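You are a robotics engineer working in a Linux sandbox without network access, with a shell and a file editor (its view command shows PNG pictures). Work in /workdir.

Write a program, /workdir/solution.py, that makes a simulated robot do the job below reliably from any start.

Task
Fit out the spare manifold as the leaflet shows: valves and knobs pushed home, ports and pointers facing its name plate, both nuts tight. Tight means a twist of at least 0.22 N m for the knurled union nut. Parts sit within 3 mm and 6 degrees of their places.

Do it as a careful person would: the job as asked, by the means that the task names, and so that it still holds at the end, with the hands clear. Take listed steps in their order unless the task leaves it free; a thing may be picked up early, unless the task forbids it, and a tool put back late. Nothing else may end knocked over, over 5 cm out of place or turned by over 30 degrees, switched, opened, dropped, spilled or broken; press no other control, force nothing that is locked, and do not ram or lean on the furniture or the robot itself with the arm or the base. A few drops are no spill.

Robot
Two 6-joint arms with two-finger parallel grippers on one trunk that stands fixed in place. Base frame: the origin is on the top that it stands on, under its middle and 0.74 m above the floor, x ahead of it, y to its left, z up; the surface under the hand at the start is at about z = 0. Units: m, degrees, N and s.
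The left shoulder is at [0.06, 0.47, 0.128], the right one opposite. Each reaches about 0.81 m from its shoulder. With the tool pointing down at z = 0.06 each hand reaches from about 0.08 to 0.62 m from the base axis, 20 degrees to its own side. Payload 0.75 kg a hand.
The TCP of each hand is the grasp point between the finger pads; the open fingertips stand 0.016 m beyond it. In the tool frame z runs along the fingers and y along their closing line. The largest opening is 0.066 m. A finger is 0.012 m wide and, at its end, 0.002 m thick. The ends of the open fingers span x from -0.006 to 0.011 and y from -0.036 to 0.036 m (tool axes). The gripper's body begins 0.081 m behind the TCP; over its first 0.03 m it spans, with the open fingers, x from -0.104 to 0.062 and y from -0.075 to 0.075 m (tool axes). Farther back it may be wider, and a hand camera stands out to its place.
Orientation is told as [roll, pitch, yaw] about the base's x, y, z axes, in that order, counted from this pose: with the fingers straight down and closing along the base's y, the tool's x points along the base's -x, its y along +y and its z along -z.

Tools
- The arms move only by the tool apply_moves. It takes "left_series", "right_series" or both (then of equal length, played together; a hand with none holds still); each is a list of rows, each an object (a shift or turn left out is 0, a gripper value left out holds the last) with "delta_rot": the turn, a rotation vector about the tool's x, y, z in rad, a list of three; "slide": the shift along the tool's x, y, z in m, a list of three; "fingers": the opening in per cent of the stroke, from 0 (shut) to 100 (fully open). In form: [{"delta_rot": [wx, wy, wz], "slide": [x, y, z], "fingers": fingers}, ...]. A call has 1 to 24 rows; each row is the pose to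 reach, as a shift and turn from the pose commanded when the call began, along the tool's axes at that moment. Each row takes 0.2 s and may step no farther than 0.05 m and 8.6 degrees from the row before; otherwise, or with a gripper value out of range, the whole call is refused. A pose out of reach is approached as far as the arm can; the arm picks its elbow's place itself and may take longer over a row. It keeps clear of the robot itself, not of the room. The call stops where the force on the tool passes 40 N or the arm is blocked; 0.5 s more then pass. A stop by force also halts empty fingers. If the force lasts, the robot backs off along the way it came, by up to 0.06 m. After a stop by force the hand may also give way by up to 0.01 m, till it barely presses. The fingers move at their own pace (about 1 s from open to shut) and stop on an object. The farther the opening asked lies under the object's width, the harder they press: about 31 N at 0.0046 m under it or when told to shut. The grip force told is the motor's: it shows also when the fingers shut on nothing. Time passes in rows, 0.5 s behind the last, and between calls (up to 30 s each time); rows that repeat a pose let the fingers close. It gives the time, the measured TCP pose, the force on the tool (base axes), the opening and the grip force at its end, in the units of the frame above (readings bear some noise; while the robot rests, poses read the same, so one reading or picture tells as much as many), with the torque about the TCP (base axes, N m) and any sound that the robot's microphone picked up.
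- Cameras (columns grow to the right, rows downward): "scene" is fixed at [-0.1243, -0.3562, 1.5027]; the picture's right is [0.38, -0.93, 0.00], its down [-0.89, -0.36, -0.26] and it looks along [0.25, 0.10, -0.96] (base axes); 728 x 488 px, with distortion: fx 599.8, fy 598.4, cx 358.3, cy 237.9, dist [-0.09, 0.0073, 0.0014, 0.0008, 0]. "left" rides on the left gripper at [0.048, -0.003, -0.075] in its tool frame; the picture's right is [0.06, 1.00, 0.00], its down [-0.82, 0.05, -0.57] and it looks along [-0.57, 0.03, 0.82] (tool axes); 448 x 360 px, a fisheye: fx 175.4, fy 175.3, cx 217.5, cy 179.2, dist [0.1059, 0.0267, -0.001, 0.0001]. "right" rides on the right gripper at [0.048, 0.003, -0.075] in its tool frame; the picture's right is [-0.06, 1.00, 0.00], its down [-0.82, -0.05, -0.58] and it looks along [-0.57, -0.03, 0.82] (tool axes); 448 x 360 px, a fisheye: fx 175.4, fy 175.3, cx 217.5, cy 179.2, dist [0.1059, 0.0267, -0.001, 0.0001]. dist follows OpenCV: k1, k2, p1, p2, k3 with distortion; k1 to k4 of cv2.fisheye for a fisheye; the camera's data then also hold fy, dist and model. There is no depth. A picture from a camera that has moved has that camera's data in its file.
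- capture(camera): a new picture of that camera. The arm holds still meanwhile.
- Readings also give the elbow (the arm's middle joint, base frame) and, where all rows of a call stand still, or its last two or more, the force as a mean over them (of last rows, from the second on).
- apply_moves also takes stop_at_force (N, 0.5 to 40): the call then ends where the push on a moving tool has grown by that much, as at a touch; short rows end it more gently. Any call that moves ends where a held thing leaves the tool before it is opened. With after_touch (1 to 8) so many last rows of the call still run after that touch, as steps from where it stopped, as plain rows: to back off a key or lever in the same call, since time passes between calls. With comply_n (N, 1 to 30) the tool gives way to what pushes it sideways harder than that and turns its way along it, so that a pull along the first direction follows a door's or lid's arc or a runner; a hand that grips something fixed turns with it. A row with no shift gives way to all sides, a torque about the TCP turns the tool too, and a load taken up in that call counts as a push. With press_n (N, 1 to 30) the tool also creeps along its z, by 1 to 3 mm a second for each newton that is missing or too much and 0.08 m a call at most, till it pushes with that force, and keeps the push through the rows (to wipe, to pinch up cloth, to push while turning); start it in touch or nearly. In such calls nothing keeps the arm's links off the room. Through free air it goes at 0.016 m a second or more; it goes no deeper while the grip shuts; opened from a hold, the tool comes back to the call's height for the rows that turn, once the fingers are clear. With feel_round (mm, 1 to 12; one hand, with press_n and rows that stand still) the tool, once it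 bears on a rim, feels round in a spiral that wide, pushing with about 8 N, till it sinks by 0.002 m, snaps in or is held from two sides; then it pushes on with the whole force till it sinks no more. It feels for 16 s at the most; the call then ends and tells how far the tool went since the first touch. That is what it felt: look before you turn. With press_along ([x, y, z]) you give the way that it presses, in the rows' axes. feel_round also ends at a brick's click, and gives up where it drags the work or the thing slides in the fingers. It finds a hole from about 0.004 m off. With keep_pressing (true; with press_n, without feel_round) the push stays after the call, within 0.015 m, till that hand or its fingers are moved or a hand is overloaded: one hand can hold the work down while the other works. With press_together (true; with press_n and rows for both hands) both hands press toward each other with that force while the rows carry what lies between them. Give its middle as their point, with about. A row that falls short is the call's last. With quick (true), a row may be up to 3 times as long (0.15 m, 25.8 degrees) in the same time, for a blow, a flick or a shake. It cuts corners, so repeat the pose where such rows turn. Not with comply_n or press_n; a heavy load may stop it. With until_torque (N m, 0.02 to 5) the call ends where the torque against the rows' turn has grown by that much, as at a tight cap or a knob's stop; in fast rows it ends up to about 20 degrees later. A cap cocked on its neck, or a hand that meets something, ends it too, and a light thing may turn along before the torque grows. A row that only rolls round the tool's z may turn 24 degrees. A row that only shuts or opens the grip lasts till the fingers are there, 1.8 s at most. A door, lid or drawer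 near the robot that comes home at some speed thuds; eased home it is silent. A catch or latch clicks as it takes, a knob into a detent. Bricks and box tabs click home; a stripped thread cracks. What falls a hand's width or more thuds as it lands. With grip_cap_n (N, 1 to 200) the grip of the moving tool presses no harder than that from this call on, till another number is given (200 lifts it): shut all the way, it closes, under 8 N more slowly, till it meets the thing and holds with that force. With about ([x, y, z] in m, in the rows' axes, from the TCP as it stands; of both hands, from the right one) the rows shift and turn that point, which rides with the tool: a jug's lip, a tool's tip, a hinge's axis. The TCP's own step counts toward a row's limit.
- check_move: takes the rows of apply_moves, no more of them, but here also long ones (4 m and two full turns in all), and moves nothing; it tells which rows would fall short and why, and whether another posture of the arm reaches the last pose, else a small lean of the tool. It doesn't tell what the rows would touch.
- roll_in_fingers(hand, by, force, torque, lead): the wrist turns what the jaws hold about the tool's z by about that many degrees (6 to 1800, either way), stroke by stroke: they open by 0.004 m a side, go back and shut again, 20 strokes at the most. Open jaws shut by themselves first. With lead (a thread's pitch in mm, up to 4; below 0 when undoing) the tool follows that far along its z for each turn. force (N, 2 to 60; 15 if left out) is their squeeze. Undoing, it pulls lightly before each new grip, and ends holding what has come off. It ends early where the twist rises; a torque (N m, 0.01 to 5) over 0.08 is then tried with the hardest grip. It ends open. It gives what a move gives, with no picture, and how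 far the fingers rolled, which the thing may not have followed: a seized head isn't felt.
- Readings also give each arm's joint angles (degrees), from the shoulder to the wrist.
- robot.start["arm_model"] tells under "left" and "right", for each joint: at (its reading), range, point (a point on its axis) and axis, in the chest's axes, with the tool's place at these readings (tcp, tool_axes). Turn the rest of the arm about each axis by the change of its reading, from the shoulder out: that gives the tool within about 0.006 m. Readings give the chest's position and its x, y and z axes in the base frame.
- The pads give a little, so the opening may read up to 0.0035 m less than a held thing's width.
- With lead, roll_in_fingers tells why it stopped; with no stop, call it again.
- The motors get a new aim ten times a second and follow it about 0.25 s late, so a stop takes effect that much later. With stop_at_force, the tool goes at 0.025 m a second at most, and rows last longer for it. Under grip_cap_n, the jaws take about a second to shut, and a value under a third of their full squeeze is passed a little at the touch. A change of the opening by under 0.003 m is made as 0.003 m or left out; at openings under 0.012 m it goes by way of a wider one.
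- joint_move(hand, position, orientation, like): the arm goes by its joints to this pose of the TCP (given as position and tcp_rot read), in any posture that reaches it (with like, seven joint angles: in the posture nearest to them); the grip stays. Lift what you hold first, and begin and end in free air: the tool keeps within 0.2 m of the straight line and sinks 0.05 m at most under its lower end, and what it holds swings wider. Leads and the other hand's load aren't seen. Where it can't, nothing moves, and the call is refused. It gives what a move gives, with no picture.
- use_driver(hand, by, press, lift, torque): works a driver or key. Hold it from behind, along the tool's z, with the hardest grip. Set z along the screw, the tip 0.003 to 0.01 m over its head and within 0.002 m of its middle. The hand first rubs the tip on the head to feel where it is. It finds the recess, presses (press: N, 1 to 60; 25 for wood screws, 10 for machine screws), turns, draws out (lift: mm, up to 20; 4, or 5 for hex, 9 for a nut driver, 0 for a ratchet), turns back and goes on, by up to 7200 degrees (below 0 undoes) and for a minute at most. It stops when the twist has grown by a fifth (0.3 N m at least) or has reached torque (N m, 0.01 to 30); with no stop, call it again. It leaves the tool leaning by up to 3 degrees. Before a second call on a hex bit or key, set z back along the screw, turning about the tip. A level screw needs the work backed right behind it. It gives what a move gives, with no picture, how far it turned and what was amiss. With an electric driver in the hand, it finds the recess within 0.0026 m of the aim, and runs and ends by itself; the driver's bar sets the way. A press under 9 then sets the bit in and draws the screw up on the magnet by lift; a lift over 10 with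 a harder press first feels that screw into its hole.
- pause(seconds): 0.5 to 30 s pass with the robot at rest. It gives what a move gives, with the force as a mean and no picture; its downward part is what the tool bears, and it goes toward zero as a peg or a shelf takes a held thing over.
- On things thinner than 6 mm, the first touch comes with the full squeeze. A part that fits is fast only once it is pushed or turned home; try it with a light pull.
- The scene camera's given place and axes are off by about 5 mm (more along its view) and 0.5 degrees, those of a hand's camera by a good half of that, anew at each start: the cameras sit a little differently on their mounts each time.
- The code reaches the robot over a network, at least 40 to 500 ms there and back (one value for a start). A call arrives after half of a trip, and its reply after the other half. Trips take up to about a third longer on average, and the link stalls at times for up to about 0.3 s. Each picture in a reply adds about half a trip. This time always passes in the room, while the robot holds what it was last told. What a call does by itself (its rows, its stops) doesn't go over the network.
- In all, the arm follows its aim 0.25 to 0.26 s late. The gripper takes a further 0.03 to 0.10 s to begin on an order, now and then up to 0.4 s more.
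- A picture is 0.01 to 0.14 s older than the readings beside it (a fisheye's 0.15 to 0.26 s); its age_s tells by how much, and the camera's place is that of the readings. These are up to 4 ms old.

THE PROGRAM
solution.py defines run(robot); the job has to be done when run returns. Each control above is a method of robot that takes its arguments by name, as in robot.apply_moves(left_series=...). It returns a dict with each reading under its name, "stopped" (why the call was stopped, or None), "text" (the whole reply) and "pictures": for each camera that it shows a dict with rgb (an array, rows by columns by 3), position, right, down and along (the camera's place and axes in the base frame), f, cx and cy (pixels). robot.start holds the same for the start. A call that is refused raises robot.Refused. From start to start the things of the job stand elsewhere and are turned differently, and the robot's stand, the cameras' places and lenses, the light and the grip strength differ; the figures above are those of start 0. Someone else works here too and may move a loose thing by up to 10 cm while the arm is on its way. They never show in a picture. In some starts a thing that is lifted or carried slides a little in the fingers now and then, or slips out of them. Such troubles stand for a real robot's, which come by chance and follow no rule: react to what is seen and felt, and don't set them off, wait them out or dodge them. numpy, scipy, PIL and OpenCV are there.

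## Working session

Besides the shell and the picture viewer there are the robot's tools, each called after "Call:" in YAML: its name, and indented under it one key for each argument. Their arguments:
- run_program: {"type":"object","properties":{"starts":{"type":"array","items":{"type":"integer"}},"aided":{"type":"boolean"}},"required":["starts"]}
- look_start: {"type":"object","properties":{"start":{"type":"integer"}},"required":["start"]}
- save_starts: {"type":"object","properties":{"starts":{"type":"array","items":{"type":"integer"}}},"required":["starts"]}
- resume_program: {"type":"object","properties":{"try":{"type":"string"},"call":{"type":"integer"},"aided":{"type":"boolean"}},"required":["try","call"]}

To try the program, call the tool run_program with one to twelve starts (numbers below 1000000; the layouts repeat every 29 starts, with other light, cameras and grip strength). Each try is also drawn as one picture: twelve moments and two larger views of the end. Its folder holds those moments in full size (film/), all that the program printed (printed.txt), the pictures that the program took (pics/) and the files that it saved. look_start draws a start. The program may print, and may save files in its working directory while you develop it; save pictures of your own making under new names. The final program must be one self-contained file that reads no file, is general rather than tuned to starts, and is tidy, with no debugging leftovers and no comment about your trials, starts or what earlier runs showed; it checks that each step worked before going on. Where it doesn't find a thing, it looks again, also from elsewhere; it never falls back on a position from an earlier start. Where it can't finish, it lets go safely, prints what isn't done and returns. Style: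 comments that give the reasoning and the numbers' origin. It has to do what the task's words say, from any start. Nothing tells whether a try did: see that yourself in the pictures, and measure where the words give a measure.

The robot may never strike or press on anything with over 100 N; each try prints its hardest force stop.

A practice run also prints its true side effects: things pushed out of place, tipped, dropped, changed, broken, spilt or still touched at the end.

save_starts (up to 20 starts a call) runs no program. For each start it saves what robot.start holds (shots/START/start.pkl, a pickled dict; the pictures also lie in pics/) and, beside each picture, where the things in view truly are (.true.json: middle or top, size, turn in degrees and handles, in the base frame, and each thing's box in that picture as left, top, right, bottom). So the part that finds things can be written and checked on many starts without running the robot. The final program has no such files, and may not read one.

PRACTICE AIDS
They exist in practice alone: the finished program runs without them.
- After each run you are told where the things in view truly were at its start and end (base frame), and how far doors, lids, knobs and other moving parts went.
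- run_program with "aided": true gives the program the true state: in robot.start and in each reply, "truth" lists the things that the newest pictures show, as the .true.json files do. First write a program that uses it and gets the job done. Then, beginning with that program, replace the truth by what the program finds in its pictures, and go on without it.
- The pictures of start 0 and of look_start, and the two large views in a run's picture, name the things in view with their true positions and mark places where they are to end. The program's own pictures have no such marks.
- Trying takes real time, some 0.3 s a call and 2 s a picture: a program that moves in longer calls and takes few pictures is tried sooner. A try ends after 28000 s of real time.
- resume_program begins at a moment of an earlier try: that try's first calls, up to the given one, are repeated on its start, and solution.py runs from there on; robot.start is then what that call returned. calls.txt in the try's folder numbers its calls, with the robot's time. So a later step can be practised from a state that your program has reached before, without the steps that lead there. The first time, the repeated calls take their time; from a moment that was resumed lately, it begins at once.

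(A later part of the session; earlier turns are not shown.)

```bash
cd /workdir; cat src/f_room.py src/i_plan.py src/c_parts.py; cat dev/x_dbg.py dev/x_only.py dev/build.py
```

```text
# ---------------------------------------------------------------------------------------------
# The room: what stands where, ways through it, and places to look from.
# ---------------------------------------------------------------------------------------------

class Trouble(Exception):
    """A step did not work out; the job goes on from what can then be seen."""


# Where a hand may go first, and come from last, on its way: outward from the shoulder, to its left, and up.
DETOURS = [(0, 0, 0.04), (-0.01, 0, 0.08), (-0.03, 0, 0.13), (-0.07, 0, 0.18), (-0.13, 0, 0.22), (0.08, 0, 0.15),
           (-0.1, 0, 0.08), *((out, side, 0.17) for out in (-0.06, 0.03) for side in (-0.13, 0.13))]


def raised(q, detour):
    """The joint angles with the hand so displaced, as far as their ranges allow."""
    return np.clip(inverse(shift(*about(2, q[0]) @ detour) @ forward(q)), LOWEST, HIGHEST)


def as_load(part):
    return None if part is None else np.c_[part.skin, np.full(len(part.skin), MM)]


# Directions for the tool to look in: every 45 degrees about its z, at slants up to 54 degrees.
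OUTLOOKS = np.array([yaw(towards) @ pitch(np.pi - slant * DEG) @ yaw(spin)
                     for slant in (0, 18, 36, 54) for towards in np.arange(12 if slant else 1) * 30 * DEG
                     for spin in np.arange(8) * 45 * DEG])
SIGHT = unit(np.array([-0.2, 0, 1]))           # in tool axes, a line from the camera that passes clear of the fingertips


class Room:
    """Both arms and all that stands on the bench. One arm works at a time, while the other is parked."""

    def __init__(self, robot):
        self.link = Link(robot)
        self.arms = [Arm(self.link, name) for name in ('left', 'right')]
        self.fixed, self.parts = [], []          # the manifold, the scenery and the robot's stand; the job's parts
        self.working = None                      # the arm that isn't parked
        self.searches = 0                        # how often the bench has been gone over for what is missing now
        self.random = np.random.default_rng(0)

    def things(self, *without):
        return [thing for thing in self.fixed + self.parts if thing not in without]

    def other(self, arm):
        return self.arms[arm is self.arms[0]]

    def park(self, arm):
        self.travel(arm, inverse(PARKED))
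        self.working = None

    def route(self, arm, goal, width):
        """Joint angles to go through to the goal: straight there, or with either end raised first."""
        things = self.things() + [self.other(arm).body(with_hand=True)]
        load = as_load(arm.load)
        ends = np.array([arm.q, goal])
        places, room = forward(ends)[:, :3, 3], arm.room_at(ends, width, things, load)

        @functools.cache
        def spare(a, b):
            """The least that a leg leaves beyond the 12 mm wanted; near its ends less will do."""
            q = between(np.array(a), np.array(b), 0.012, 4 * DEG)
            away = norm(forward(q)[:, None, :3, 3] - places)
            wanted = np.minimum((room - 0.3 * abs(room) - MM + 0.15 * away).min(1), 0.012)
            return (arm.room_at(q, width, things, load) - wanted).min()

        starts, goals = ([tuple(q)] + [tuple(raised(q, detour)) for detour in DETOURS] for q in ends)
        ways = [(starts[0], a, b, goals[0]) for a in starts for b in goals]
        ways.sort(key=lambda way: (abs(np.diff(way, axis=0)) @ [0.3, 1, 1, 0.1, 0.1, 0.05]).sum())
        for least in (0, -0.006):
            for way in ways:
                if all(spare(way[i], way[i + 1]) >= least for i in (0, 2, 1)):
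                    return [np.array(q) for before, q in zip(way, way[1:]) if q != before]
        raise Trouble(f'the {arm.name} arm finds no way')

    def travel(self, arm, goal, width=None, rest=0):
        """Take the arm to these joint angles; each leg is a call of its own, so that no corner is cut."""
        if self.working not in (None, arm):
            self.park(self.working)
        self.working = arm
        width = None if arm.load else width
        legs = self.route(arm, goal, max(arm.width, width or 0))
        for q in legs:
            if arm.swing_to(q, width=width, rest=rest if q is legs[-1] else 0):
                raise Trouble(f'the {arm.name} arm was stopped on its way')

    def viewpoint(self, arm, point, distance, unlike=(), slant=0.0):
        """Joint angles for a free sight of the point, near that slant and from another side than the views in unlike."""
        sights = OUTLOOKS[:, :3, :3] @ SIGHT
        eyes = point - distance * sights
        tools = pose(p=eyes) @ OUTLOOKS @ shift(*-arm.mount[:3, 3])
        q = arm.solve(tools)
        cost = strain(q) + 2 * abs(angle_between(sights, -EZ) - slant) + 0.25 * abs(q - arm.q).max(1)
        cost[tools[:, 2, 3] < 0.07] = np.inf     # stay above all that may lie there unseen
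        for view in unlike:
            cost += 3 * ramp(angle_between(sights, point - view.eye), 40 * DEG, 10 * DEG)
        things = self.things() + [self.other(arm).body(with_hand=True)] * (self.working in (None, arm))
        # What lies at the point itself doesn't count as hiding it.
        screens = [thing for thing in self.things() if thing.kind != 'unexplored' and norm(thing.middle - point) > 0.02]
        order = np.argsort(cost)[:min(np.isfinite(cost).sum(), 96)]
        for some in np.array_split(order, len(order) // 12 + 1):
            for i in some[arm.room_at(q[some], FULL_OPENING, things, as_load(arm.load)) > 0.012]:
                if not hidden(screens, eyes[i], point[None] - 0.02 * sights[i], 4 * MM)[0]:
                    return q[i], cost[i]
        return None, np.inf

    def look(self, arm):
        """A picture from the hand; where the manifold shows in it, that corrects the arm's calibration."""
        view = arm.look()
        view.arms.append(self.other(arm).body(with_hand=True))
        others = self.parts + ([arm.load.at(arm.tool @ arm.load.pose)] if arm.load else [])
        if len(Edges(view, MANIFOLD, others, gap=7.0).points) < 30:
            return view
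        # Till it is calibrated, the camera may be off by 6 degrees, or 20 px.
        tries = sweep([view], MANIFOLD, view.pose, spread_of(8, 3.5))[:3] if len(arm.sightings) < 4 else [MANIFOLD]
        seen = best_of(fit([view], guess, known_to(20, 6), (6, 3, 2), others) for guess in tries)
        if seen.share > 0.45:
            arm.calibrate(view, seen)
            arm.local = inv(fit([view], MANIFOLD, known_to(0.8, 0.25, inv(view.pose)), (3, 2), others).pose)
            view.pose = arm.local @ view.pose
        return view

    def look_at(self, point, distance, arms=None, unlike=(), slant=0.0):
        """A picture of the point from whichever of the arms has the best sight of it; None if none has any."""
        options = [(arm, *self.viewpoint(arm, point, distance, unlike, slant)) for arm in arms or self.arms]
        arm, q, _ = min(options, key=lambda option: option[2] + 0.7 * (option[0] is not self.working))
        if q is None:
            return None
        self.travel(arm, q, FULL_OPENING, rest=1)
        return self.look(arm)
# ---------------------------------------------------------------------------------------------
# Planning: which hand takes a part, by which grasp, and where it sets it down.
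# ---------------------------------------------------------------------------------------------

BACK, LIFT = 0.055, 0.05                       # the hand comes and goes along its z; a part is lifted straight up
NARROW, WIDE = 8 * MM, 16 * MM                 # how much wider than the part the fingers open
# The round bands by which a part can be held, in mm: place along its axis (or another), width, how
# far the fingertips reach past that axis; and a cost for those that hold it less well.
BANDS = {'ring': [(0, 26, 3.5, 0), (0, 26, 2.5, 0.8)], 'nut': [(15, 40, 8, 0), (17, 40, 4, 1)],
         'plug': [(25, 13.9, 8, 0), (25, 13.9, 4.5, 0.6), (33, 13.9, 4.5, 1.2)],
         'nipple': [(25, 13.4, 8, 0), (25, 13.4, 4.5, 0.6), (32, 13, 4.5, 1.2)],
         'valve': [(14, 30, 8, 0), (7, 30, 7, 0.6), (14, 30, 3.5, 1), (70, 30, 7, 0.8), (44, 28, 7, 1.5, SIDE_PORT)],
         'knob': [(7, 28.8, 5.5, 0), (7, 28.8, 3.5, 1), (-12, 9.5, 4.5, 1.5)]}
GRASP = np.dtype([('pose', float, (4, 4)), ('band', float, (4, 4)), ('width', float), ('cost', float)])
TURNS = np.arange(-165, 181, 15) * DEG


def grasp_table(poses, width, band=np.eye(4), cost=0.0):
    """Grasps as records: the tool's and the band's poses in the part's axes, the band's width, and the cost."""
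    table = np.zeros(len(poses), GRASP)
    table['pose'], table['band'], table['width'], table['cost'] = poses, band, width, cost
    return table


@functools.cache
def grasps_of(kind):
    """The fingers close across a band, from any side and at any lean to its axis, wherever they clear the part itself."""
    side, lean = (a.ravel() for a in np.meshgrid(TURNS, TURNS))
    part, tables = [Thing(kind, SHAPES[kind], np.eye(4))], []
    for height, width, reach, cost, *axis in BANDS[kind]:
        band = (axis[0] if axis else np.eye(4)) @ shift(z=height * MM)
        poses = band @ yaw(side) @ pitch(np.pi + lean) @ shift(-PAD_X * MM, 0, (reach - TIP_Z) * MM)
        # A lean above 0 puts the camera on the side of the part's foot, where it sees less of the seat.
        table = grasp_table(poses, width * MM, band, cost + 0.3 * ramp(abs(lean), 0, np.pi / 2) * (1 + (lean > 0)))
        for wider, back, least in ((0, 0, -0.3), (NARROW, 0, 2), (NARROW, 12, 2), (NARROW, 24, 2)):
            hand = np.vstack([fingers_at(width * MM + wider), BODY])
            table = table[gaps(placed(table['pose'] @ shift(z=-back * MM), hand), part, bench=False).min(1) > least * MM]
        tables.append(table)
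    return np.concatenate(tables)


def hold_costs(arm, poses, grasps, things, lift=LIFT):
    """What it costs to hold a part at each of the poses (rows) by each of the grasps (columns); inf where it can't be."""
    tools = (poses[:, None] @ grasps['pose']).reshape(-1, 4, 4)
    widths = np.tile(grasps['width'], len(poses)) + NARROW
    cost = np.full(len(tools), np.inf)
    downward = np.flatnonzero(tools[:, 2, 2] < 0.05)
    for some in np.array_split(downward, len(downward) // 400 + 1):
        q = arm.solve(tools[some])
        some, q = some[joint_margin(q) > 0], q[joint_margin(q) > 0]
        some = some[arm.room_at(q, widths[some], things) > 0.3 * MM]
        # The way in along the tool's z, and the way up.
        way = np.concatenate([tools[some, None] @ shift(z=-BACK * np.array([0.07, 0.25, 0.6, 1])),
                              shift(z=lift * np.array([0.4, 1])) @ tools[some, None]], 1)
        q = arm.solve(way)
        spare = arm.room_at(q, widths[some, None], things).min(1)
        smooth = np.ptp(q, axis=1).max(1) < 40 * DEG
        total = strain(q).max(1) + 4 * ramp(spare, 9 * MM, 0) ** 2 + 0.6 * ramp(tools[some, 2, 2], -1, 0)
        total += 3 * ramp(arm.leeway(q[:, 0]), 15 * MM, 0)
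        cost[some] = np.where(smooth & (spare > 0.3 * MM), total, np.inf)
    return cost.reshape(len(poses), len(grasps))


def holds_of(room, part, things):
    """Each arm with the best grasps by which it can take the part, the taking added to their cost."""
    holds = []
    for arm in room.arms:
        grasps = grasps_of(part.kind).copy()
        grasps['cost'] += hold_costs(arm, part.pose[None], grasps, things)[0]
        for R in part.failed:
            alike = np.trace(R.T @ part.pose[:3, :3] @ grasps['pose'][:, :3, :3], axis1=1, axis2=2)
            grasps['cost'] += 2 * ramp(alike, 2, 2.9)                # from 60 down to 18 degrees apart
        grasps = grasps[np.argsort(grasps['cost'])[:150]]
        holds.append((arm, grasps[np.isfinite(grasps['cost'])]))
    return holds


def taking_cost(holds):
    return min(grasps['cost'].min(initial=np.inf) for _, grasps in holds)


class Goals:
    """Poses at which a part is to be let go, each with a cost. On a seat, it first touches
    higher up by entry, and has gone in far enough when it is no higher than by play."""

    def __init__(self, poses, costs, entry=0.0, play=np.inf):
        self.poses, self.costs, self.entry, self.play = poses, costs, entry, play

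    def rate(self, arm, grasps, things, higher=0.0):
        return hold_costs(arm, shift(z=higher) @ self.poses, grasps, things, self.entry + 0.018) + self.costs[:, None] + grasps['cost']


class Plan:
    def __init__(self, cost=np.inf, arm=None, grasp=None, goals=None):
        self.cost, self.arm, self.grasp, self.goals = cost, arm, grasp, goals


def cheapest(plans):
    return min(plans, key=lambda plan: plan.cost, default=Plan())


def direct_plan(room, holds, goals, things):
    """The best way to one of the goals; holds lists the arms, each with the grasps that it could have."""
    plans = []
    for arm, grasps in holds:
        costs = goals.rate(arm, grasps, things).min(0, initial=np.inf)
        if len(costs):
            plans.append(Plan(costs.min() + 0.3 * (arm is not room.working), arm, grasps[costs.argmin()], goals))
    return cheapest(plans)


def free_places(room, kind, things, count=300):
    """Random places on the bare bench where such a part could be put down; half of them lie where both hands reach."""
    ways = [way for way in RESTS[kind] if np.isfinite(way[1])]
    # As a last resort, a part that has slid is lowered from straight above, as far as it or the fingers allow.
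    ways += [(shift(z=gap) @ grounded(arm.load.at(pitch(np.pi) @ arm.load.pose)), 30 + 300 * gap)
             for arm in room.arms if arm.load for gap in (0, 6 * MM, 16 * MM)]
    poses, costs = (np.array(column) for column in zip(*(ways[i] for i in room.random.integers(len(ways), size=4 * count))))
    # The bench ends 0.3 m in front of the manifold.
    x, y, turned = room.random.uniform((-0.2, -0.42, -np.pi), (0.2, 0.42, np.pi), (4 * count, 3)).T
    y[::2] = y[::2] / 3 + room.arms[0].base[1, 3]
    poses = shift(x, y) @ yaw(turned) @ poses
    outline = placed(poses, SHAPES[kind].skin[::3, :3]) * (1, 1, 0)
    spare = np.minimum(*(gaps(outline + z * EZ, things, bench=False).min(1) for z in (3 * MM, 30 * MM)))
    free = np.flatnonzero(spare > 10 * MM)[:count]
    return Goals(poses[free], costs[free] + ramp(spare[free], 20 * MM, 10 * MM))


def staging_plan(room, kind, holds, goals, things):
    """The best way to put a part down so that it can be taken on to the goals, by either hand and a new grasp."""
    places = free_places(room, kind, things)
    there = np.min([places.rate(arm, grasps, things).min(1, initial=np.inf) for arm, grasps in holds], 0)
    shoulder = min((arm.shoulder[:3, 3] for arm in room.arms), key=lambda at: norm(at - goals.poses[0, :3, 3]))
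    too_far = 20 * np.maximum(norm(places.poses[:, :3, 3] - shoulder) - 0.52, 0)
    best = np.argsort(there + too_far)[:min(np.isfinite(there).sum(), 40)]
    onward = [15 + too_far[best]]                # where no grasp leads on, it has at least come nearer
    for arm in room.arms:
        take = hold_costs(arm, places.poses[best], grasps_of(kind), things)
        used = np.flatnonzero(np.isfinite(take).any(0))
        onward.append((take[:, used] + goals.rate(arm, grasps_of(kind)[used], things).min(0)).min(1, initial=np.inf))
    # Each further grasp is one more chance of a slip.
    return direct_plan(room, holds, Goals(places.poses[best], places.costs[best] + np.min(onward, 0) + 2), things)


def plan_for(room, kind, holds, goals, things):
    plan = direct_plan(room, holds, goals, things)
    return plan if plan.cost < 6 else cheapest([plan, staging_plan(room, kind, holds, goals, things)])
# ---------------------------------------------------------------------------------------------
# The things of the job, in mm, as measured in close pictures. The bench frame has its origin
# under the middle of the manifold, y along it to the left, and the name plate towards -x.
# ---------------------------------------------------------------------------------------------

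PORT_Y, PORT_TOP = 162.1, 90.0
SPIGOT_YS, COLLAR_TOP = (96, 32, -32, -96), 65.7
VALVE_LENGTH, STEM_LENGTH, HEAD_HEIGHT = 78, 21, 17.9
SIDE_PORT = shift(z=38 * MM) @ pitch(63.1 * DEG)      # a valve's, in its own axes; it slants up towards +x


def make_manifold():
    s = Shape(1.5).box((-44.3, -195.3, 0), (44.3, 195.3, 5.2), DARK).rectangle((-41.3, -65.1), (-28.7, 65.1), 5.6)
    s.lathe([(19.8, -187.5), (23.9, -182.4), (23.9, 182.4), (19.8, 187.5)], (0, 0, 38), about(0, -np.pi / 2))
    for side in (1, -1):
        s.box((-28, side * 129.2 - 8.2, 5.2), (28, side * 129.2 + 8.2, 35.5), DARK)
        at = (0, side * PORT_Y, 0)
        s.lathe([(13.7, 50), (13.7, 74.6), (14, 74.6), (14, PORT_TOP)], at).circle(9.2, PORT_TOP, at)
        s.circle(2.7, 5.2, (34, side * 183.2, 0)).circle(2.7, 5.2, (-34, side * 183.2, 0))     # screws
    for y in SPIGOT_YS:
        s.lathe([(10.55, 50), (10.55, COLLAR_TOP), (6.27, COLLAR_TOP), (6.27, 85.5), (4.2, 88.3)], (0, y, 0))
    return s


def make_parts():
    ring = Shape(0.7).lathe([(7, -6), (7.6, -5.4), (7.6, 5.4), (7, 6)]).circle(5.7, 6).circle(5.7, -6, normals=((0, -1),) * 2)
    ring.lathe([(9, -2.5), (11.6, -2), (13, -0.6), (13, 0.6), (11.6, 2), (9, 2.5)], paint=RED)
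    plug = Shape(0.7).lathe([(13.5, 0), (13.5, 5.9), (6.95, 5.9), (6.95, 39), (6, 40)], paint=RED)
    barbs = [(6.8, 15), (6.2, 22), (6.8, 22), (6.2, 29), (6.8, 29), (5.9, 40)]
    nipple = Shape(0.7).lathe([(13.5, 0), (13.5, 5.8), (6.8, 5.8), *barbs]).circle(3.7, 40)
    nut = Shape(0.7).lathe([(20, 0), (20, 23), (18, 25)], paint=BLUE).circle(8.5, 25, paint=BLUE)
    nut.circle(14.5, 0, normals=((0, -1),) * 2, paint=BLUE)
    valve = Shape(1).lathe([(15, 0), (15, VALVE_LENGTH)], paint=DARK)
    valve.lathe([(14, 0), (14, 51.9)], SIDE_PORT[:3, 3] / MM, SIDE_PORT[:3, :3], DARK)
    knob = Shape(0.7).lathe([(3.8, -STEM_LENGTH), (4.8, -20), (4.8, 0), (14.55, 0), (14.55, 12.7), (10.1, HEAD_HEIGHT)], paint=CREAM)
    knob.box((10, -2.9, 1.5), (25.5, 2.9, 16.8), RED)                               # the pointer, towards +x
    return {'ring': ring, 'plug': plug, 'nipple': nipple, 'nut': nut, 'valve': valve, 'knob': knob}


def make_scenery():
    """What else stands on the bench, each with how widely it is searched from there (mm in x and y, degrees)."""
    fittings = Shape(2).box((-125, -62, 0), (125, 62, 6)).box((23, -54.5, 6), (114, 54.5, 28.5))
    for y in (30, -30):
        fittings.lathe([(12, 6), (12, 15)], (-6, y, 0))
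    pins = Shape(2).box((-110, -80, 0), (110, 80, 6))
    for x, y in itertools.product((-72, 28), (36, -36)):
        pins.lathe([(6, 6), (6, 21.5)], (x, y, 0))
    trap = Shape(2).box((-50, -86, 0), (50, 86, 6), DARK).box((-12, -58, 103), (12, 58, 115)).bulk((-36, -78, 6), (36, 78, 45))
    trap.bulk((-30, -50, 45), (30, 50, 100))
    for y in (44, -44):
        trap.lathe([(15, 115), (15, 133)], (0, y, 0), paint=DARK)
    # A leaflet's own z is its sheet's normal; the sheet leans back by 36 degrees over a stand.
    leaflet = Shape(3).rectangle((0, -210), (297, 210), 0).bulk((0, -210, -160), (327, 210, -0.5))
    leaning = pitch(-54 * DEG)
    return [(Thing('board', fittings, shift(0.055, 0.29)), (18, 22, 6)),
            (Thing('board', pins, shift(0.05, -0.315)), (22, 22, 8)),
            (Thing('cartridge', Shape(1.5).lathe([(20, 0), (20, 55)]), shift(0, 0.42)), (25, 25, 1)),
            (Thing('trap', trap, shift(0, 0.57)), (20, 20, 4)),
            (Thing('leaflet', leaflet, shift(0.235, -0.01) @ leaning), (15, 70, 2.5)),
            (Thing('leaflet', leaflet, shift(0.24, 0.57) @ leaning), (15, 40, 2.5))]


MANIFOLD, SHAPES = Thing('manifold', make_manifold(), np.eye(4)), make_parts()
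import pickle, time, resource, os, builtins, traceback
np.set_printoptions(precision=1, suppress=True, linewidth=200)
_NAMES={'centring ring':'ring','hose nipple':'nipple','blanking plug':'plug','manifold y valve':'valve','cream stem knob':'knob','knurled union nut':'nut'}
class _D: troubles=7; until=2300; n=0; t=0; f=None; truth=[]; y=None; room=None; depth=0; view=None; write=True; lines=[]
def _log(*a):
    s='%d %.0fs '%(_D.n,_D.t)+' '*_D.depth+' '.join(str(x) for x in a); _D.lines.append(s)
    if _D.f: _D.f.write(s+'\n'); _D.f.flush()
class Logged:
    def __init__(s, r):
        s.r = r; s.start = r.start; s.Refused = r.Refused; s.f = open('log.pkl', 'wb') if _D.write else None; s.dump(('start', {}, r.start))
    def dump(s,x):
        if s.f: pickle.dump(x, s.f); s.f.flush()
        r=x[2]; _D.t=r.get('t',_D.t); T=r.get('truth')
        if T:
            _D.truth=T if isinstance(T,list) else T.get('things',[])
            for t in _D.truth:
                if _D.y is None and t['name']=='new cartridge': _D.y=t['centre'][1]-.42
                if _D.y is None and t['name']=='red clamp bar': _D.y=t['centre'][1]-.57
        if r.get('stopped'): _log('STOPPED',r['stopped'])
        if r.get('heard'): _log('HEARD',r['heard'])
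    def __getattr__(s, n):
        def f(**k):
            if len(_said)>=_D.troubles or _D.t>_D.until: raise SystemError('capped')
            r = getattr(s.r, n)(**k); _D.n += 1; s.dump((n, k, r)); return r
        return f
def _true(p):
    c=[t for t in _D.truth if _NAMES.get(t['name'])==p.kind]
    if not c or _D.y is None: return ''
    t=min(c,key=lambda t:norm(np.array(t['centre'])-(.28,_D.y,0)-p.middle)); e=(p.middle-np.array(t['centre'])+(.28,_D.y,0))*1e3
    if p.kind in('valve','knob') and t.get('tilt',0)<20 and p.pose[2,2]>.9:
        h=(t['yaw']-90)*DEG; e[:2]-=p.shape.bounds[0][0]*1e3*(p.pose[:2,0]-(np.cos(h),np.sin(h)))
        return 'axerr%s tt%.0f dh%.0f'%(e,t.get('tilt',0),wrap(heading(p.pose[:3,0])-h)/DEG)
    return 'err%s tt%.0f ty%.0f'%(e,t.get('tilt',0),t.get('yaw',0))
def _p(p): return '%s%s tilt%.0f hd%.0f'%(p.kind,p.middle*1e3,angle_between(p.pose[:3,2],EZ)/DEG,heading(p.pose[:3,0])/DEG)+(' s%.2f(e%.2f)'%(sureness(p),p.share) if hasattr(p,'quality') and hasattr(p,'share') else '')+' '+_true(p)
def _shot(name,view,p):
    if not _D.write or not hasattr(view,'rgb'): return
    os.makedirs('v',exist_ok=True); u=view.project(p.skin); c=(u.min(0)+u.max(0))/2; h=max(30,np.ptp(u,axis=0).max()*.75); s=240/(2*h)
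    M=np.array([[s,0,120-s*c[0]],[0,s,120-s*c[1]]]); im=cv2.warpAffine((255*(view.rgb[...,::-1]/255.)**.7).astype(np.uint8),M,(240,240),flags=cv2.INTER_CUBIC)
    for x in Edges(view,p,gap=3/s*2).uv: cv2.circle(im,tuple(int(v*16) for v in M@np.r_[x,1]),14,(0,255,0),-1,cv2.LINE_AA,4)
    cv2.imwrite('v/%04d_%s.png'%(_D.n,name),im)
def _wrap(name,before=None,after=None,indent=0):
    f=globals()[name]
    def g(*a,**k):
        if before: before(*a,**k)
        _D.depth+=indent
        try: r=f(*a,**k)
        finally: _D.depth-=indent
        if after: after(r,*a,**k)
        return r
    globals()[name]=g
def _keep(r,views,part,*a,**k): _D.last=(views,r)
_wrap('rated',after=_keep)
def _rec(r,views,g,others,*a):
    if _D.t>_D.t0:
        _log('recognise',_p(r)); v=sharpest(views,r,others)
        if v: _shot('rec',v[0],r)
_D.t0=1e9
_wrap('recognise',after=_rec)
def _found(r,room,*a):
    _D.t0=_D.t; _log('search done; missing',missing(room),'cpu %.0f'%time.process_time())
    if not a[1:] and _D.t<200:
        for p in room.parts: _log('  ',_p(p))
_wrap('search',after=_found)
_wrap('lose',lambda room,p:_log('LOSE',_p(p)))
_wrap('bring',lambda room,seat,l:_log('== bring',seat.name),indent=1)
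_wrap('fasten',lambda room,seat:_log('== fasten',seat.name,'turned %.1f'%(seat.turned()/DEG),seat.pushed),indent=1)
_wrap('put_aside',lambda *a:_log('== put aside'),indent=1)
_wrap('search_again',lambda *a:_log('== search again'),indent=1)
def _take(room,arm,part,g,views):
    G=inv(g['band'])@g['pose']; _log('take',arm.name,_p(part),'band',g['band'][:3,3]*1e3,'lean %.0f cost %.1f'%(angle_between(-G[:3,2],EZ)/DEG,g['cost']),'toolz',(part.pose@g['pose'])[:3,2])
_wrap('take',_take,indent=1)
def _close(arm,tool,back):
    if back>.03: _log('last look',_p(_D.last[1])); _shot('take',_D.last[0][0],_D.last[1])
_wrap('close_in',_close,lambda r,arm,tool,back:_log('closed in',step_between(tool,arm.tool)/spread_of(1,1),'q',arm.q/DEG))
_ML=measure_load
def measure_load(room,arm):
    before=arm.load.pose; L=room.look; got=[]
    room.look=lambda a:got.append(L(a)) or got[-1]
    try: _ML(room,arm)
    finally: del room.look
    p=arm.load.at(arm.tool@arm.load.pose); p.shape=_D.last[1].shape; p=rated(got,fit(got,p,known_to(.01,.01),(2,),room.things()),room.things()); b=inv(arm.grasp['pose']); _shot('held',got[0],p)
    d=lambda A:np.r_[(arm.load.pose@arm.grasp['band']-A@arm.grasp['band'])[:3,3]*1e3,rotvec(arm.load.pose[:3,:3]@A[:3,:3].T)/DEG]
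    _log('held w%.1f'%(arm.width*1e3),'vs plan',d(b),'vs last',d(before),_p(p))
_wrap('put',lambda room,arm,goals:_log('put',len(goals.poses)) if goals.entry else _log('STAGE'),indent=1)
_wrap('sink',lambda arm,tool,e:_log('sink from',(arm.tool-tool)[:3,3]*1e3,'q',arm.q/DEG),lambda r,arm,tool,e:_log('sunk',(arm.tool-tool)[:3,3]*1e3,'F',arm.reading('contact_force'),'w%.1f'%(arm.width*1e3)))
_EX=examine
def examine(room,seat,height):
    try: z=_EX(room,seat,height)
    finally:
        V,p=_D.last
        _log('examine',seat.name,'z%.1f'%(p.pose[2,3]*1e3),'xy',(p.pose[:2,3]-(0,seat.y))*1e3,_p(p),len(V))
        for i,v in enumerate(V[:2]): _shot('exam%d'%i,v,p)
    return z
_wrap('from_above',after=lambda r,room,seat,*a,**k:_log('above',r[0].name,'q',r[0].q/DEG))
_wrap('run_down',after=lambda r,arm,tool,turn:_log('stroke',r,'Tz %.2f'%arm.reading('ft_torque')[2],step_between(tool,arm.tool)/spread_of(1,1),'w%.1f'%(arm.width*1e3)))
_wrap('tighten',after=lambda r,arm,tool:_log('tighten %.2f'%r,step_between(tool,arm.tool)/spread_of(1,1)))
_SEND=Arm.send
def _send(s,aims,width=None,**o):
    r=_SEND(s,aims,width,**o)
    if 'press_n' in o: _log('press',o['press_n'],s.tool[:3,3]*1e3,'F',s.reading('contact_force'),'w%.1f'%(s.width*1e3))
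    return r
Arm.send=_send
_JT=Arm.jump_to
def _jt(s,T,**o):
    a=s.tool; t=_D.t; _JT(s,T,**o)
    if o: _log('anchor moved',(s.tool-a)[:3,3]*1e3,'in %.1f s'%(_D.t-t))
Arm.jump_to=_jt
_said=[]
def print(*a): _log('PRINT',*a); _said.append(' '.join(map(str,a)))
_run=run
def run(robot):
    if _D.write: _D.f=open('dbg.txt','w')
    try: _run(Logged(robot))
    except Exception: _log(traceback.format_exc()); builtins.print(traceback.format_exc()[-300:])
    builtins.print('%d troubles; %s; t %.0f cpu %.0f s, %d MB' % (len(_said)-1,''.join(_said[-1:])[:150],_D.t,time.process_time(), resource.getrusage(resource.RUSAGE_SELF).ru_maxrss // 1024))
_MS=make_seats
def make_seats():
    S=_MS()
    for s in S: s.done=s.kind not in('valve','knob')
    return S
"""build.py [extra files]: concatenates src/*.py (+ extras) into solution.py"""
import sys,glob
parts=[open(f).read().strip('\n') for f in sorted(glob.glob('/workdir/src/*.py'))+sys.argv[1:]]
open('/workdir/solution.py','w').write('\n\n\n'.join(parts)+'\n')
```

```bash
cd /workdir; ls runs | tail -12; for r in runs/022_*; do echo == $r; grep -E "PRINT" $r/dbg.txt | cut -c1-140; done; cat dev/d.sh; cat dev/sub.py
```

```text
020_start5
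021_start0
021_start1
021_start2
022_start29
022_start35
022_start37
022_start38
022_start44
022_start48
022_start51
sol_022.py
== runs/022_start29
567 1061s PRINT valve 4: the valve 4 does not sit right
633 1162s PRINT knob 1: the knob 1 does not sit right
708 1288s PRINT knob 2: the knob 2 does not sit right
885 1562s PRINT The manifold is fitted out.
== runs/022_start35
417 729s PRINT valve 1: the valve 1 does not sit right
511 856s PRINT valve 2: the valve 2 does not sit right
579 955s PRINT valve 3: the valve 3 does not sit right
765 1221s PRINT knob 2: the knob 2 does not sit right
950 1486s PRINT The manifold is fitted out.
== runs/022_start37
358 679s PRINT valve 1: the valve 1 does not sit right
593 1039s PRINT knob 1: the knob 1 does not sit right
723 1242s PRINT knob 3: the knob 3 does not sit right
773 1320s PRINT knob 4: a knob was not where it had been seen
854 1430s PRINT The manifold is fitted out.
== runs/022_start38
86 184s PRINT right centring ring: the fingers did not close on the ring as planned
98 209s PRINT right centring ring: a ring was not where it had been seen
153 319s PRINT hose nipple: a nipple was not where it had been seen
214 426s PRINT hose nipple: the fingers met something
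226 448s PRINT hose nipple: the fingers met something
236 463s PRINT hose nipple: the fingers met something
246 480s PRINT hose nipple: the fingers met something
257 500s PRINT hose nipple: the fingers met something
269 519s PRINT hose nipple: the fingers met something
280 538s PRINT hose nipple: the fingers met something
291 556s PRINT hose nipple: the fingers met something
302 573s PRINT hose nipple: the fingers met something
== runs/022_start44
395 749s PRINT valve 1: the valve 1 does not sit right
485 898s PRINT valve 2: the valve 2 does not sit right
921 1617s PRINT The manifold is fitted out.
== runs/022_start48
92 184s PRINT right centring ring: a ring was not where it had been seen
171 309s PRINT hose nipple: a nut was not where it had been seen
419 806s PRINT valve 1: the valve 1 does not sit right
630 1154s PRINT knob 1: the knob sits in the fingers so that it cannot be set down there
669 1220s PRINT knob 1: the knob 1 does not sit right
905 1604s PRINT The manifold is fitted out.
== runs/022_start51
91 168s PRINT right centring ring: a ring was not where it had been seen
327 568s PRINT right union nut: the fingers met something
645 1072s PRINT knob 1: the knob 1 does not sit right
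684 1135s PRINT knob 1: the knob 1 does not sit right
890 1394s PRINT knob 3: the knob did not go down into its place
1118 1673s PRINT The manifold is fitted out.
#!/bin/bash
# d.sh RUN first last [grep -v pattern]
awk -v a=$2 -v b=$3 '$1>=a && $1<=b' /workdir/runs/$1/dbg.txt | grep -v "${4:-recognise\|^[0-9]* [0-9]*s *put [0-9]\|put at\|sink from}" | sed -e 's/ tilt/ t/; s/  */ /g; s/\[ /[/g; s/ vs last \[[^]]*\]//; s/the commanded pose is now the measured one//; s/ [0-9]*s / /' | cut -c1-${W:-150}
import os; os.chdir('/workdir')
def sub(p,a,b):
    import glob
    if '/' not in p: p=glob.glob('src/'+p+'_*.py')[0]
    s=open(p).read(); assert s.count(a)>=1,(p,a); open(p,'w').write(s.replace(a,b))
def between(p,a,z,b):
    """replace from a up to (not including) z"""
    import glob
    if '/' not in p: p=glob.glob('src/'+p+'_*.py')[0]
    s=open(p).read(); i=s.index(a); j=s.index(z,i+1) if z else len(s); open(p,'w').write(s[:i]+b+s[j:])
```

```bash
cd /workdir; for r in runs/022_*; do echo == $r; grep -E "== bring (valve|knob)|sunk|examine (valve|knob)" $r/dbg.txt | awk '/bring valve 1/{f=1} f' | grep -vE "bring" | grep -B1 -E "examine" | grep -A1 sunk | grep -v '^--' | cut -c1-150 | paste - - | sed 's/  */ /g' | cut -c1-190; done
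```

```text
== runs/022_start29
404 801s sunk [-0.5 0.4 3.6] F [-9.9 -9.4 5.2] w28.9	410 808s examine valve 1 z75.0 xy [ 0.4 -0.2] valve[ -9.2 79.4 114. ] tilt1 hd-119 s1.48(e0.79) axerr[-0.4 0.5 -0. ] tt1 dh1 2
456 883s sunk [ 1. -0.2 2.2] F [-8.3 -6.9 7.1] w29.2	463 892s examine valve 2 z75.0 xy [ 0.2 -0.2] valve[ -9.4 15.3 113.8] tilt0 hd-121 s1.38(e0.74) axerr[-0.5 0.4 -0.2] tt2 dh0 2
507 968s sunk [ 0.9 -0.4 1. ] F [-3.2 -4.3 7.4] w28.6	513 975s examine valve 3 z74.1 xy [-0.3 0.3] valve[ -8.4 -49.2 112.9] tilt1 hd-117 s1.41(e0.75) axerr[-0.4 0.8 -0.1] tt2 dh0 2
559 1050s sunk [-0.6 -0.7 5.7] F [-7.4 -4.1 18.5] w28.4	567 1061s examine valve 4 z81.9 xy [ 0.1 -0.1] valve[-10. -75.1 118.4] tilt7 hd121 s1.40(e0.73) axerr[0.1 0. 0.4] tt7 dh0 3
585 1085s sunk [-1.7 0.4 1.1] F [-0.2 2.1 10.2] w28.4	591 1092s examine valve 4 z74.1 xy [-0.6 -0.3] valve[-19.9 -95.9 112.8] tilt1 hd180 s1.41(e0.73) axerr[ 0.1 0. -0.2] tt1 dh-0 2
625 1150s sunk [0.4 0.6 5.3] F [-5.2 5.8 7.4] w27.5	633 1162s examine knob 1 z158.6 xy [-2.6 -8.2] knob[ -2.3 83.4 154.9] tilt26 hd-89 s1.80(e0.67) err[-0.3 0.4 -0.1] tt26 ty-1 3
650 1196s sunk [0.1 0.1 1. ] F [1. 4. 7.9] w27.5	655 1202s examine knob 1 z151.4 xy [0.4 0.3] knob[ -3.6 100.2 149.9] tilt0 hd135 s2.19(e0.77) axerr[ 0.4 0.2 -1.1] tt2 dh-1 2
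700 1277s sunk [0.5 0.2 5.9] F [-1.6 3.4 8.6] w27.5	708 1288s examine knob 2 z159.9 xy [ 1.5 -3.5] knob[ 4.2 24. 157.6] tilt8 hd-59 s1.81(e0.68) axerr[ 0.1 -0.1 0.6] tt9 dh1 3
726 1323s sunk [-0.1 0. 0.9] F [0.4 3. 8.7] w27.3	731 1330s examine knob 2 z152.3 xy [ 0.2 -0. ] knob[ -5.3 31.9 150.7] tilt1 hd-180 s1.61(e0.67) axerr[ 0.7 -0.1 0.7] tt1 dh-1 2
784 1419s sunk [ 0.2 -0.7 0.7] F [5.2 0. 7.8] w27.5	789 1425s examine knob 3 z152.4 xy [-0.7 0.1] knob[ -6.2 -31.9 150.8] tilt1 hd-180 s1.78(e0.70) axerr[0.8 0.1 0.8] tt2 dh0 2
836 1498s sunk [ 0.2 -0.6 1. ] F [ 3.3 -0.2 6.7] w27.5	841 1504s examine knob 4 z152.5 xy [-1.1 0.6] knob[ -6.6 -95.4 150.9] tilt2 hd180 s2.03(e0.74) axerr[ 0.4 -0.4 0.9] tt2 dh-0 2
== runs/022_start35
395 697s sunk [-0.3 -0.4 7.1] F [-2.6 1.2 13. ] w27.9	402 705s examine valve 1 z82.0 xy [0.4 0.1] valve[ 4.3 117.2 119.6] tilt4 hd76 s1.48(e0.79) axerr[ 0.3 0.2 -0.4] tt4 dh0 2
437 759s sunk [0.4 0. 1.1] F [ 0.9 -1.3 8.4] w29.1	442 764s examine valve 1 z73.9 xy [-0. 0.1] valve[-18.9 96.2 112.9] tilt0 hd180 s1.55(e0.80) axerr[ 0.1 0.1 -0.1] tt1 dh-0 2
501 843s sunk [ 0. -0.3 6.5] F [-4.6 -9.8 12.3] w29.0	511 856s examine valve 2 z81.7 xy [0.5 0.3] valve[-11.4 52.8 117.9] tilt7 hd120 s1.24(e0.66) axerr[ 0.6 -0.1 -0.1] tt8 dh0 3
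530 883s sunk [-1. -0.3 1.1] F [0.2 1.5 7.3] w28.3	535 890s examine valve 2 z74.2 xy [-0. -0.4] valve[-19.9 31.9 112.7] tilt2 hd179 s1.33(e0.71) axerr[ 0.1 -0.1 -0.3] tt2 dh0 2
571 946s sunk [ 0.4 -0.3 5.9] F [-3.2 -4.8 9.9] w29.0	579 955s examine valve 3 z81.9 xy [-0.2 0.3] valve[-10.3 -53. 118.1] tilt8 hd-120 s1.35(e0.72) axerr[-0.3 -0.2 0.1] tt8 dh-0 3
598 980s sunk [-0.1 0.1 2.3] F [1.1 2.9 7.9] w28.3	604 987s examine valve 3 z75.2 xy [ 0.2 -0. ] valve[-16.4 -22.6 114.1] tilt0 hd151 s1.46(e0.76) axerr[ 0.5 -0.7 0.1] tt1 dh-0 2
663 1074s sunk [-0.1 -0.1 0.4] F [3. 1.8 6. ] w29.0	669 1082s examine valve 4 z73.9 xy [ 0.2 -0.6] valve[ -4.8 -114.6 113. ] tilt2 hd-102 s1.15(e0.62) axerr[ 0.1 -0.6 0. ] tt2 dh0 2
710 1143s sunk [ 0.4 -0.2 1.4] F [ 0.6 -0.7 5.3] w27.3	715 1148s examine knob 1 z152.8 xy [ 0.4 -0.2] knob[ 2. 90.5 151.2] tilt1 hd-73 s1.97(e0.73) axerr[0. 0.5 0.2] tt0 dh-0 2
758 1213s sunk [ 0.4 -0.2 5.7] F [ 2.2 -1.3 8.6] w27.3	765 1221s examine knob 2 z158.6 xy [-8.8 3. ] knob[-12.8 34.6 154.6] tilt30 hd-178 s1.80(e0.64) err[ 0.2 -0.4 0.6] tt30 ty-91 3
782 1245s sunk [-0.4 0.1 1.4] F [ 9.4 13.3 7.3] w27.4	787 1250s examine knob 2 z152.3 xy [-0.4 0.6] knob[ -6. 32.7 150.7] tilt1 hd179 s1.92(e0.66) axerr[ 0. 0.7 -0.3] tt1 dh-0 2
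840 1333s sunk [ 0.2 -0.5 0.4] F [-0.7 0. 5.9] w27.4	845 1338s examine knob 3 z152.5 xy [-0.4 0.3] knob[ -5.9 -31.7 151.1] tilt1 hd-179 s1.95(e0.70) axerr[0.1 0.3 1.1] tt1 dh1 2
902 1429s sunk [ 0.5 -0.8 0.7] F [4.7 2.3 7.3] w27.3	907 1434s examine knob 4 z152.5 xy [-0.7 -0.1] knob[ -6.2 -96. 151. ] tilt1 hd179 s1.72(e0.64) axerr[0.8 0. 1. ] tt1 dh1 2
== runs/022_start37
349 668s sunk [0. 0.7 6.5] F [-1.9 -1.2 7.6] w28.5	358 679s examine valve 1 z81.7 xy [-0.1 0.6] valve[-24. 96.4 117.8] tilt8 hd179 s1.38(e0.75) axerr[-0.2 0.3 -0.2] tt8 dh-0 3
380 716s sunk [0.5 0.3 1.3] F [ 0.4 -1.8 7.8] w29.1	385 723s examine valve 1 z74.5 xy [-0.1 -0.2] valve[-19.2 96.1 113.3] tilt1 hd180 s1.46(e0.76) axerr[-0.2 0. 0.3] tt0 dh-0 2
420 780s sunk [ 0.4 -0.5 6.2] F [ -4.2 -13.7 10.2] w28.1	427 790s examine valve 2 z81.6 xy [0.3 0.2] valve[ -8.3 52.9 118.7] tilt7 hd120 s1.44(e0.79) axerr[-0.2 0. -0.3] tt7 dh0 2
476 870s sunk [ 0.4 -0.3 6.2] F [-2. -4.7 10.2] w29.1	482 877s examine valve 3 z75.4 xy [-0.6 0.4] valve[ -9.6 -48.6 114.2] tilt1 hd-120 s1.37(e0.74) axerr[-0.9 0.6 0.2] tt2 dh1 2
530 943s sunk [ 0.1 -0.4 1.7] F [-0.4 0.3 5.9] w28.3	537 954s examine valve 4 z75.1 xy [-0. 0.] valve[ -8.9 -79.8 114.3] tilt1 hd121 s1.17(e0.62) axerr[-0.2 0. 0.3] tt2 dh-1 2
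585 1028s sunk [-0.2 -0.9 3.8] F [-0.4 -3.5 9.1] w24.8	593 1039s examine knob 1 z152.8 xy [0.5 2.5] knob[ 0.3 93. 151.1] tilt2 hd-93 s1.75(e0.66) axerr[0.3 1. 1.1] tt2 dh0 3
609 1066s sunk [ 0.5 -0.2 1.5] F [ 1.6 -1.8 6.7] w27.3	614 1072s examine knob 1 z152.5 xy [ 0.4 -0.2] knob[ -5.2 95.8 151. ] tilt0 hd179 s1.88(e0.74) axerr[-0.2 -0.1 -0. ] tt2 dh0 2
647 1125s sunk [0.4 0.8 2.3] F [0.6 0.7 5.1] w27.3	653 1132s examine knob 2 z153.6 xy [-0.8 0.2] knob[ -0.8 26.7 151.9] tilt1 hd-89 s1.99(e0.72) axerr[0.2 0.7 0.9] tt0 dh1 2
716 1234s sunk [-0.5 -0. 6.1] F [0.9 0.2 9.6] w27.4	723 1242s examine knob 3 z160.2 xy [-2.9 2.2] knob[ -8.1 -28.6 158. ] tilt6 hd167 s1.67(e0.61) axerr[-0.2 0.5 -0. ] tt6 dh1 3
744 1271s sunk [-0. -0.4 1. ] F [ 3.1 5. 10.1] w27.6	749 1278s examine knob 3 z151.8 xy [-0.1 -0.3] knob[ -5.6 -32.2 150.3] tilt1 hd178 s1.77(e0.65) axerr[-0.6 -0.1 -0.7] tt3 dh0 2
791 1343s sunk [-0.4 -0.2 -1. ] F [-0.9 0.8 6. ] w27.6	796 1350s examine knob 4 z151.3 xy [-0.2 -1.4] knob[ -3. -102.2 149.9] tilt2 hd-121 s1.58(e0.59) axerr[-0.8 -0.3 -0.1] tt1 dh-3 2
== runs/022_start38
== runs/022_start44
386 732s sunk [0.4 0.5 6.2] F [-1.9 -5.5 9.7] w29.2	395 749s examine valve 1 z81.9 xy [0.3 0.4] valve[-11.9 116.9 118. ] tilt8 hd120 s1.27(e0.69) axerr[0. 0.1 0. ] tt8 dh-0 3
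418 786s sunk [ 0.1 -0.1 0.1] F [ 3.4 -7.2 5.9] w28.4	424 793s examine valve 1 z73.2 xy [ 0. -0.2] valve[-19. 95.9 112.1] tilt0 hd-180 s1.39(e0.73) axerr[-0. -0.1 0.1] tt1 dh0 2
461 857s sunk [ 0.6 -0. 7.9] F [-2.5 -4.4 11.2] w29.2	468 867s examine valve 2 z81.7 xy [0.3 0.1] valve[-11.1 52.3 118.3] tilt7 hd121 s1.38(e0.74) axerr[0.7 0.4 0.3] tt7 dh-0 2
507 938s sunk [-1. 0.6 5.8] F [-6.8 -7.7 7. ] w29.2	512 944s examine valve 2 z75.3 xy [-0.1 0.3] valve[-19. 31.8 114.2] tilt0 hd-179 s0.94(e0.51) axerr[ 0. -0.3 0.2] tt0 dh-1 2
549 1009s sunk [-0.2 0.2 1.9] F [0.8 1.2 6.2] w29.2	555 1019s examine valve 3 z75.2 xy [-0.4 0.1] valve[ -9.6 -48.4 114.1] tilt0 hd-119 s1.04(e0.56) axerr[ 0.4 -0.4 0.1] tt1 dh-0 2
620 1126s sunk [-0.2 -0.4 2. ] F [0.2 0.5 6.9] w29.2	626 1135s examine valve 4 z75.1 xy [-0.3 -0.6] valve[ -4.9 -114.7 114.2] tilt0 hd-105 s1.22(e0.65) axerr[ 0.1 -0.7 -0.8] tt0 dh-0 2
674 1214s sunk [-0.1 0.2 1. ] F [-1. 1.6 7.2] w27.4	680 1221s examine knob 1 z152.0 xy [ 0.4 -0. ] knob[ 4.4 99.9 150.4] tilt1 hd45 s2.06(e0.76) axerr[ 0.4 -0.1 0.4] tt1 dh0 2
751 1343s sunk [-0.3 0.4 5.7] F [-0.3 -3.1 9. ] w27.4	756 1348s examine knob 2 z152.7 xy [0.6 0.2] knob[ -4.9 32.2 151.2] tilt1 hd180 s1.96(e0.71) axerr[ 0.1 -0.8 0.2] tt1 dh-0 2
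806 1437s sunk [-0. 0.1 2.3] F [1.4 0.9 6.6] w27.4	811 1442s examine knob 3 z153.4 xy [-0.8 1.8] knob[ -6.3 -30.3 151.7] tilt3 hd-179 s1.95(e0.71) axerr[-0.3 -0.2 -0.3] tt4 dh1 2
872 1552s sunk [ 0.2 -0.1 1.7] F [ 2.4 -0.5 6.8] w27.4	877 1558s examine knob 4 z152.9 xy [0. 0.7] knob[ -5.5 -95.5 151.3] tilt1 hd-178 s2.01(e0.72) axerr[ 0.5 -0.5 0.3] tt0 dh-0 2
== runs/022_start48
411 796s sunk [ 0.4 -0.2 6.4] F [-5.7 -7.8 8.8] w29.0	419 806s examine valve 1 z82.0 xy [-0.3 0.4] valve[-10.8 75. 118.2] tilt8 hd-120 s1.47(e0.78) axerr[ 0.2 -0.1 0.2] tt8 dh-0 3
437 839s sunk [-0.3 -0.2 1.9] F [-0.2 0.9 7.1] w28.3	442 845s examine valve 1 z74.4 xy [-0.6 0.2] valve[-19.5 96. 113.4] tilt1 hd179 s1.48(e0.77) axerr[-0.5 0. 0.4] tt1 dh0 2
478 905s sunk [ 0.8 -0.5 2.5] F [3.7 1.4 5.4] w28.3	484 912s examine valve 2 z74.4 xy [ 0.4 -0.3] valve[ -3.8 12.9 113.2] tilt1 hd-104 s1.34(e0.71) axerr[-0.1 -0.1 0.2] tt2 dh1 2
525 982s sunk [ 1.7 -0.8 1.5] F [ 1.2 -0.5 8.3] w28.3	531 990s examine valve 3 z74.2 xy [0. 0.2] valve[-12.7 -46.2 113. ] tilt1 hd-134 s1.38(e0.74) axerr[-0.7 -0.2 -0. ] tt2 dh-0 2
575 1059s sunk [-0.3 0.1 1.5] F [2.8 1.7 6.8] w28.3	580 1065s examine valve 4 z74.5 xy [-0.2 0.3] valve[ -9.8 -112.2 113.4] tilt0 hd-120 s1.41(e0.77) axerr[-0.7 -0.3 0.4] tt0 dh-0 2
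661 1208s sunk [0.2 0.2 4.1] F [-2.2 1.5 8.9] w27.6	669 1220s examine knob 1 z158.1 xy [-1.2 -6.6] knob[ -1.1 84.6 155. ] tilt17 hd-89 s1.29(e0.45) err[-0.1 -0.4 -0. ] tt21 ty3 3
689 1260s sunk [ 0.3 -0.2 3.4] F [ 6.1 11.2 6.2] w27.6	694 1268s examine knob 1 z154.7 xy [ 0.4 -0. ] knob[ -2.4 100.8 153.3] tilt2 hd121 s2.07(e0.72) axerr[ 0.6 -0.2 0.3] tt2 dh0 2
738 1336s sunk [-0.1 -0.6 2. ] F [-4.3 -2.2 6. ] w27.6	745 1347s examine knob 2 z153.0 xy [-0.5 0.1] knob[ -5.9 30.8 151.4] tilt2 hd-166 s2.01(e0.72) axerr[ 0.2 -0.3 0.4] tt1 dh-1 2
789 1420s sunk [-0.2 -0.3 1.5] F [-1.1 2. 5.9] w27.4	796 1431s examine knob 3 z153.0 xy [-0.4 -0.4] knob[ 2.4 -27.6 151.5] tilt1 hd60 s2.00(e0.71) axerr[-0.6 -0.6 0.5] tt1 dh0 2
842 1508s sunk [-0.2 -0.9 0.5] F [0.4 1.2 9.8] w27.6	848 1518s examine knob 4 z152.3 xy [-0.3 -0.8] knob[ 3.6 -92.8 150.8] tilt1 hd46 s2.05(e0.73) axerr[-0.4 -0.8 0.8] tt1 dh0 2
== runs/022_start51
438 770s sunk [ 0. -0.4 1. ] F [0.5 2.1 8.9] w29.3	443 775s examine valve 1 z74.3 xy [-0.1 0.2] valve[-18.9 95.8 113.3] tilt1 hd180 s1.37(e0.74) axerr[ 0.1 -0.3 0.3] tt0 dh-0 2
481 828s sunk [-0.2 -0.1 1.3] F [ 1.2 -3.4 6.3] w29.3	487 834s examine valve 2 z74.6 xy [0.1 0.1] valve[ 5.2 13.7 113.5] tilt0 hd-75 s1.36(e0.74) axerr[ 0.2 -0.2 -0.5] tt0 dh-0 2
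532 904s sunk [-0.3 0.5 2.3] F [1.4 2.7 6.2] w29.3	538 914s examine valve 3 z75.5 xy [ 0. -0.4] valve[ -9.4 -48.9 114.5] tilt0 hd-120 s1.18(e0.62) axerr[ 0.5 -0.8 -0.5] tt1 dh0 2
586 983s sunk [-0.2 -0.2 1.1] F [0.2 0.1 5.5] w29.3	592 991s examine valve 4 z74.3 xy [-0.4 -0.5] valve[ -4.9 -114.6 113.3] tilt1 hd-105 s1.45(e0.78) axerr[ 0.1 -0.6 -0.7] tt0 dh-0 2
637 1062s sunk [0. 0.5 6.3] F [-0.8 1.2 5.7] w27.4	645 1072s examine knob 1 z159.2 xy [-2.5 -6.8] knob[ -1.6 84.5 155.9] tilt21 hd-83 s1.91(e0.67) err[ 0.4 -0.5 -0.1] tt22 ty5 3
664 1106s sunk [ 0.5 -1. 6.7] F [ 9.1 17.6 9.5] w27.4	669 1112s examine knob 1 z159.8 xy [-1.4 -2. ] knob[ -6.6 92.6 157.9] tilt5 hd-164 s1.81(e0.65) axerr[ 0.4 -0.4 -0.1] tt5 dh-0 2
705 1162s sunk [ 1.1 -0.6 1. ] F [5.6 7.5 6.8] w27.7	710 1168s examine knob 1 z152.5 xy [ 0.6 -0.5] knob[ -5. 95.7 151.1] tilt2 hd178 s1.93(e0.71) axerr[ 1. -0.3 0.1] tt3 dh-0 2
745 1218s sunk [-0.6 -0.1 1.2] F [0. 0.1 6. ] w27.4	751 1225s examine knob 2 z152.8 xy [ 0.9 -0.3] knob[ 3.7 36.5 151.3] tilt1 hd59 s1.81(e0.70) axerr[-0.2 0.5 0.3] tt1 dh0 2
945 1458s sunk [-1. -0.2 1.6] F [-0.4 -0.2 5.2] w27.7	950 1464s examine knob 3 z153.7 xy [-0.8 -0.4] knob[ -6.4 -32.4 152.2] tilt1 hd179 s1.95(e0.72) axerr[ 0.6 -0.3 0.2] tt0 dh1 2
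1059 1598s sunk [-1.8 0.6 1.8] F [-1.7 3.3 10. ] w27.4	1064 1603s examine knob 4 z151.6 xy [ 0.8 -1.9] knob[ -4.7 -97.5 150.1] tilt2 hd177 s1.82(e0.68) axerr[ 0.3 -0.5 0.1] tt3 dh-0 2
```

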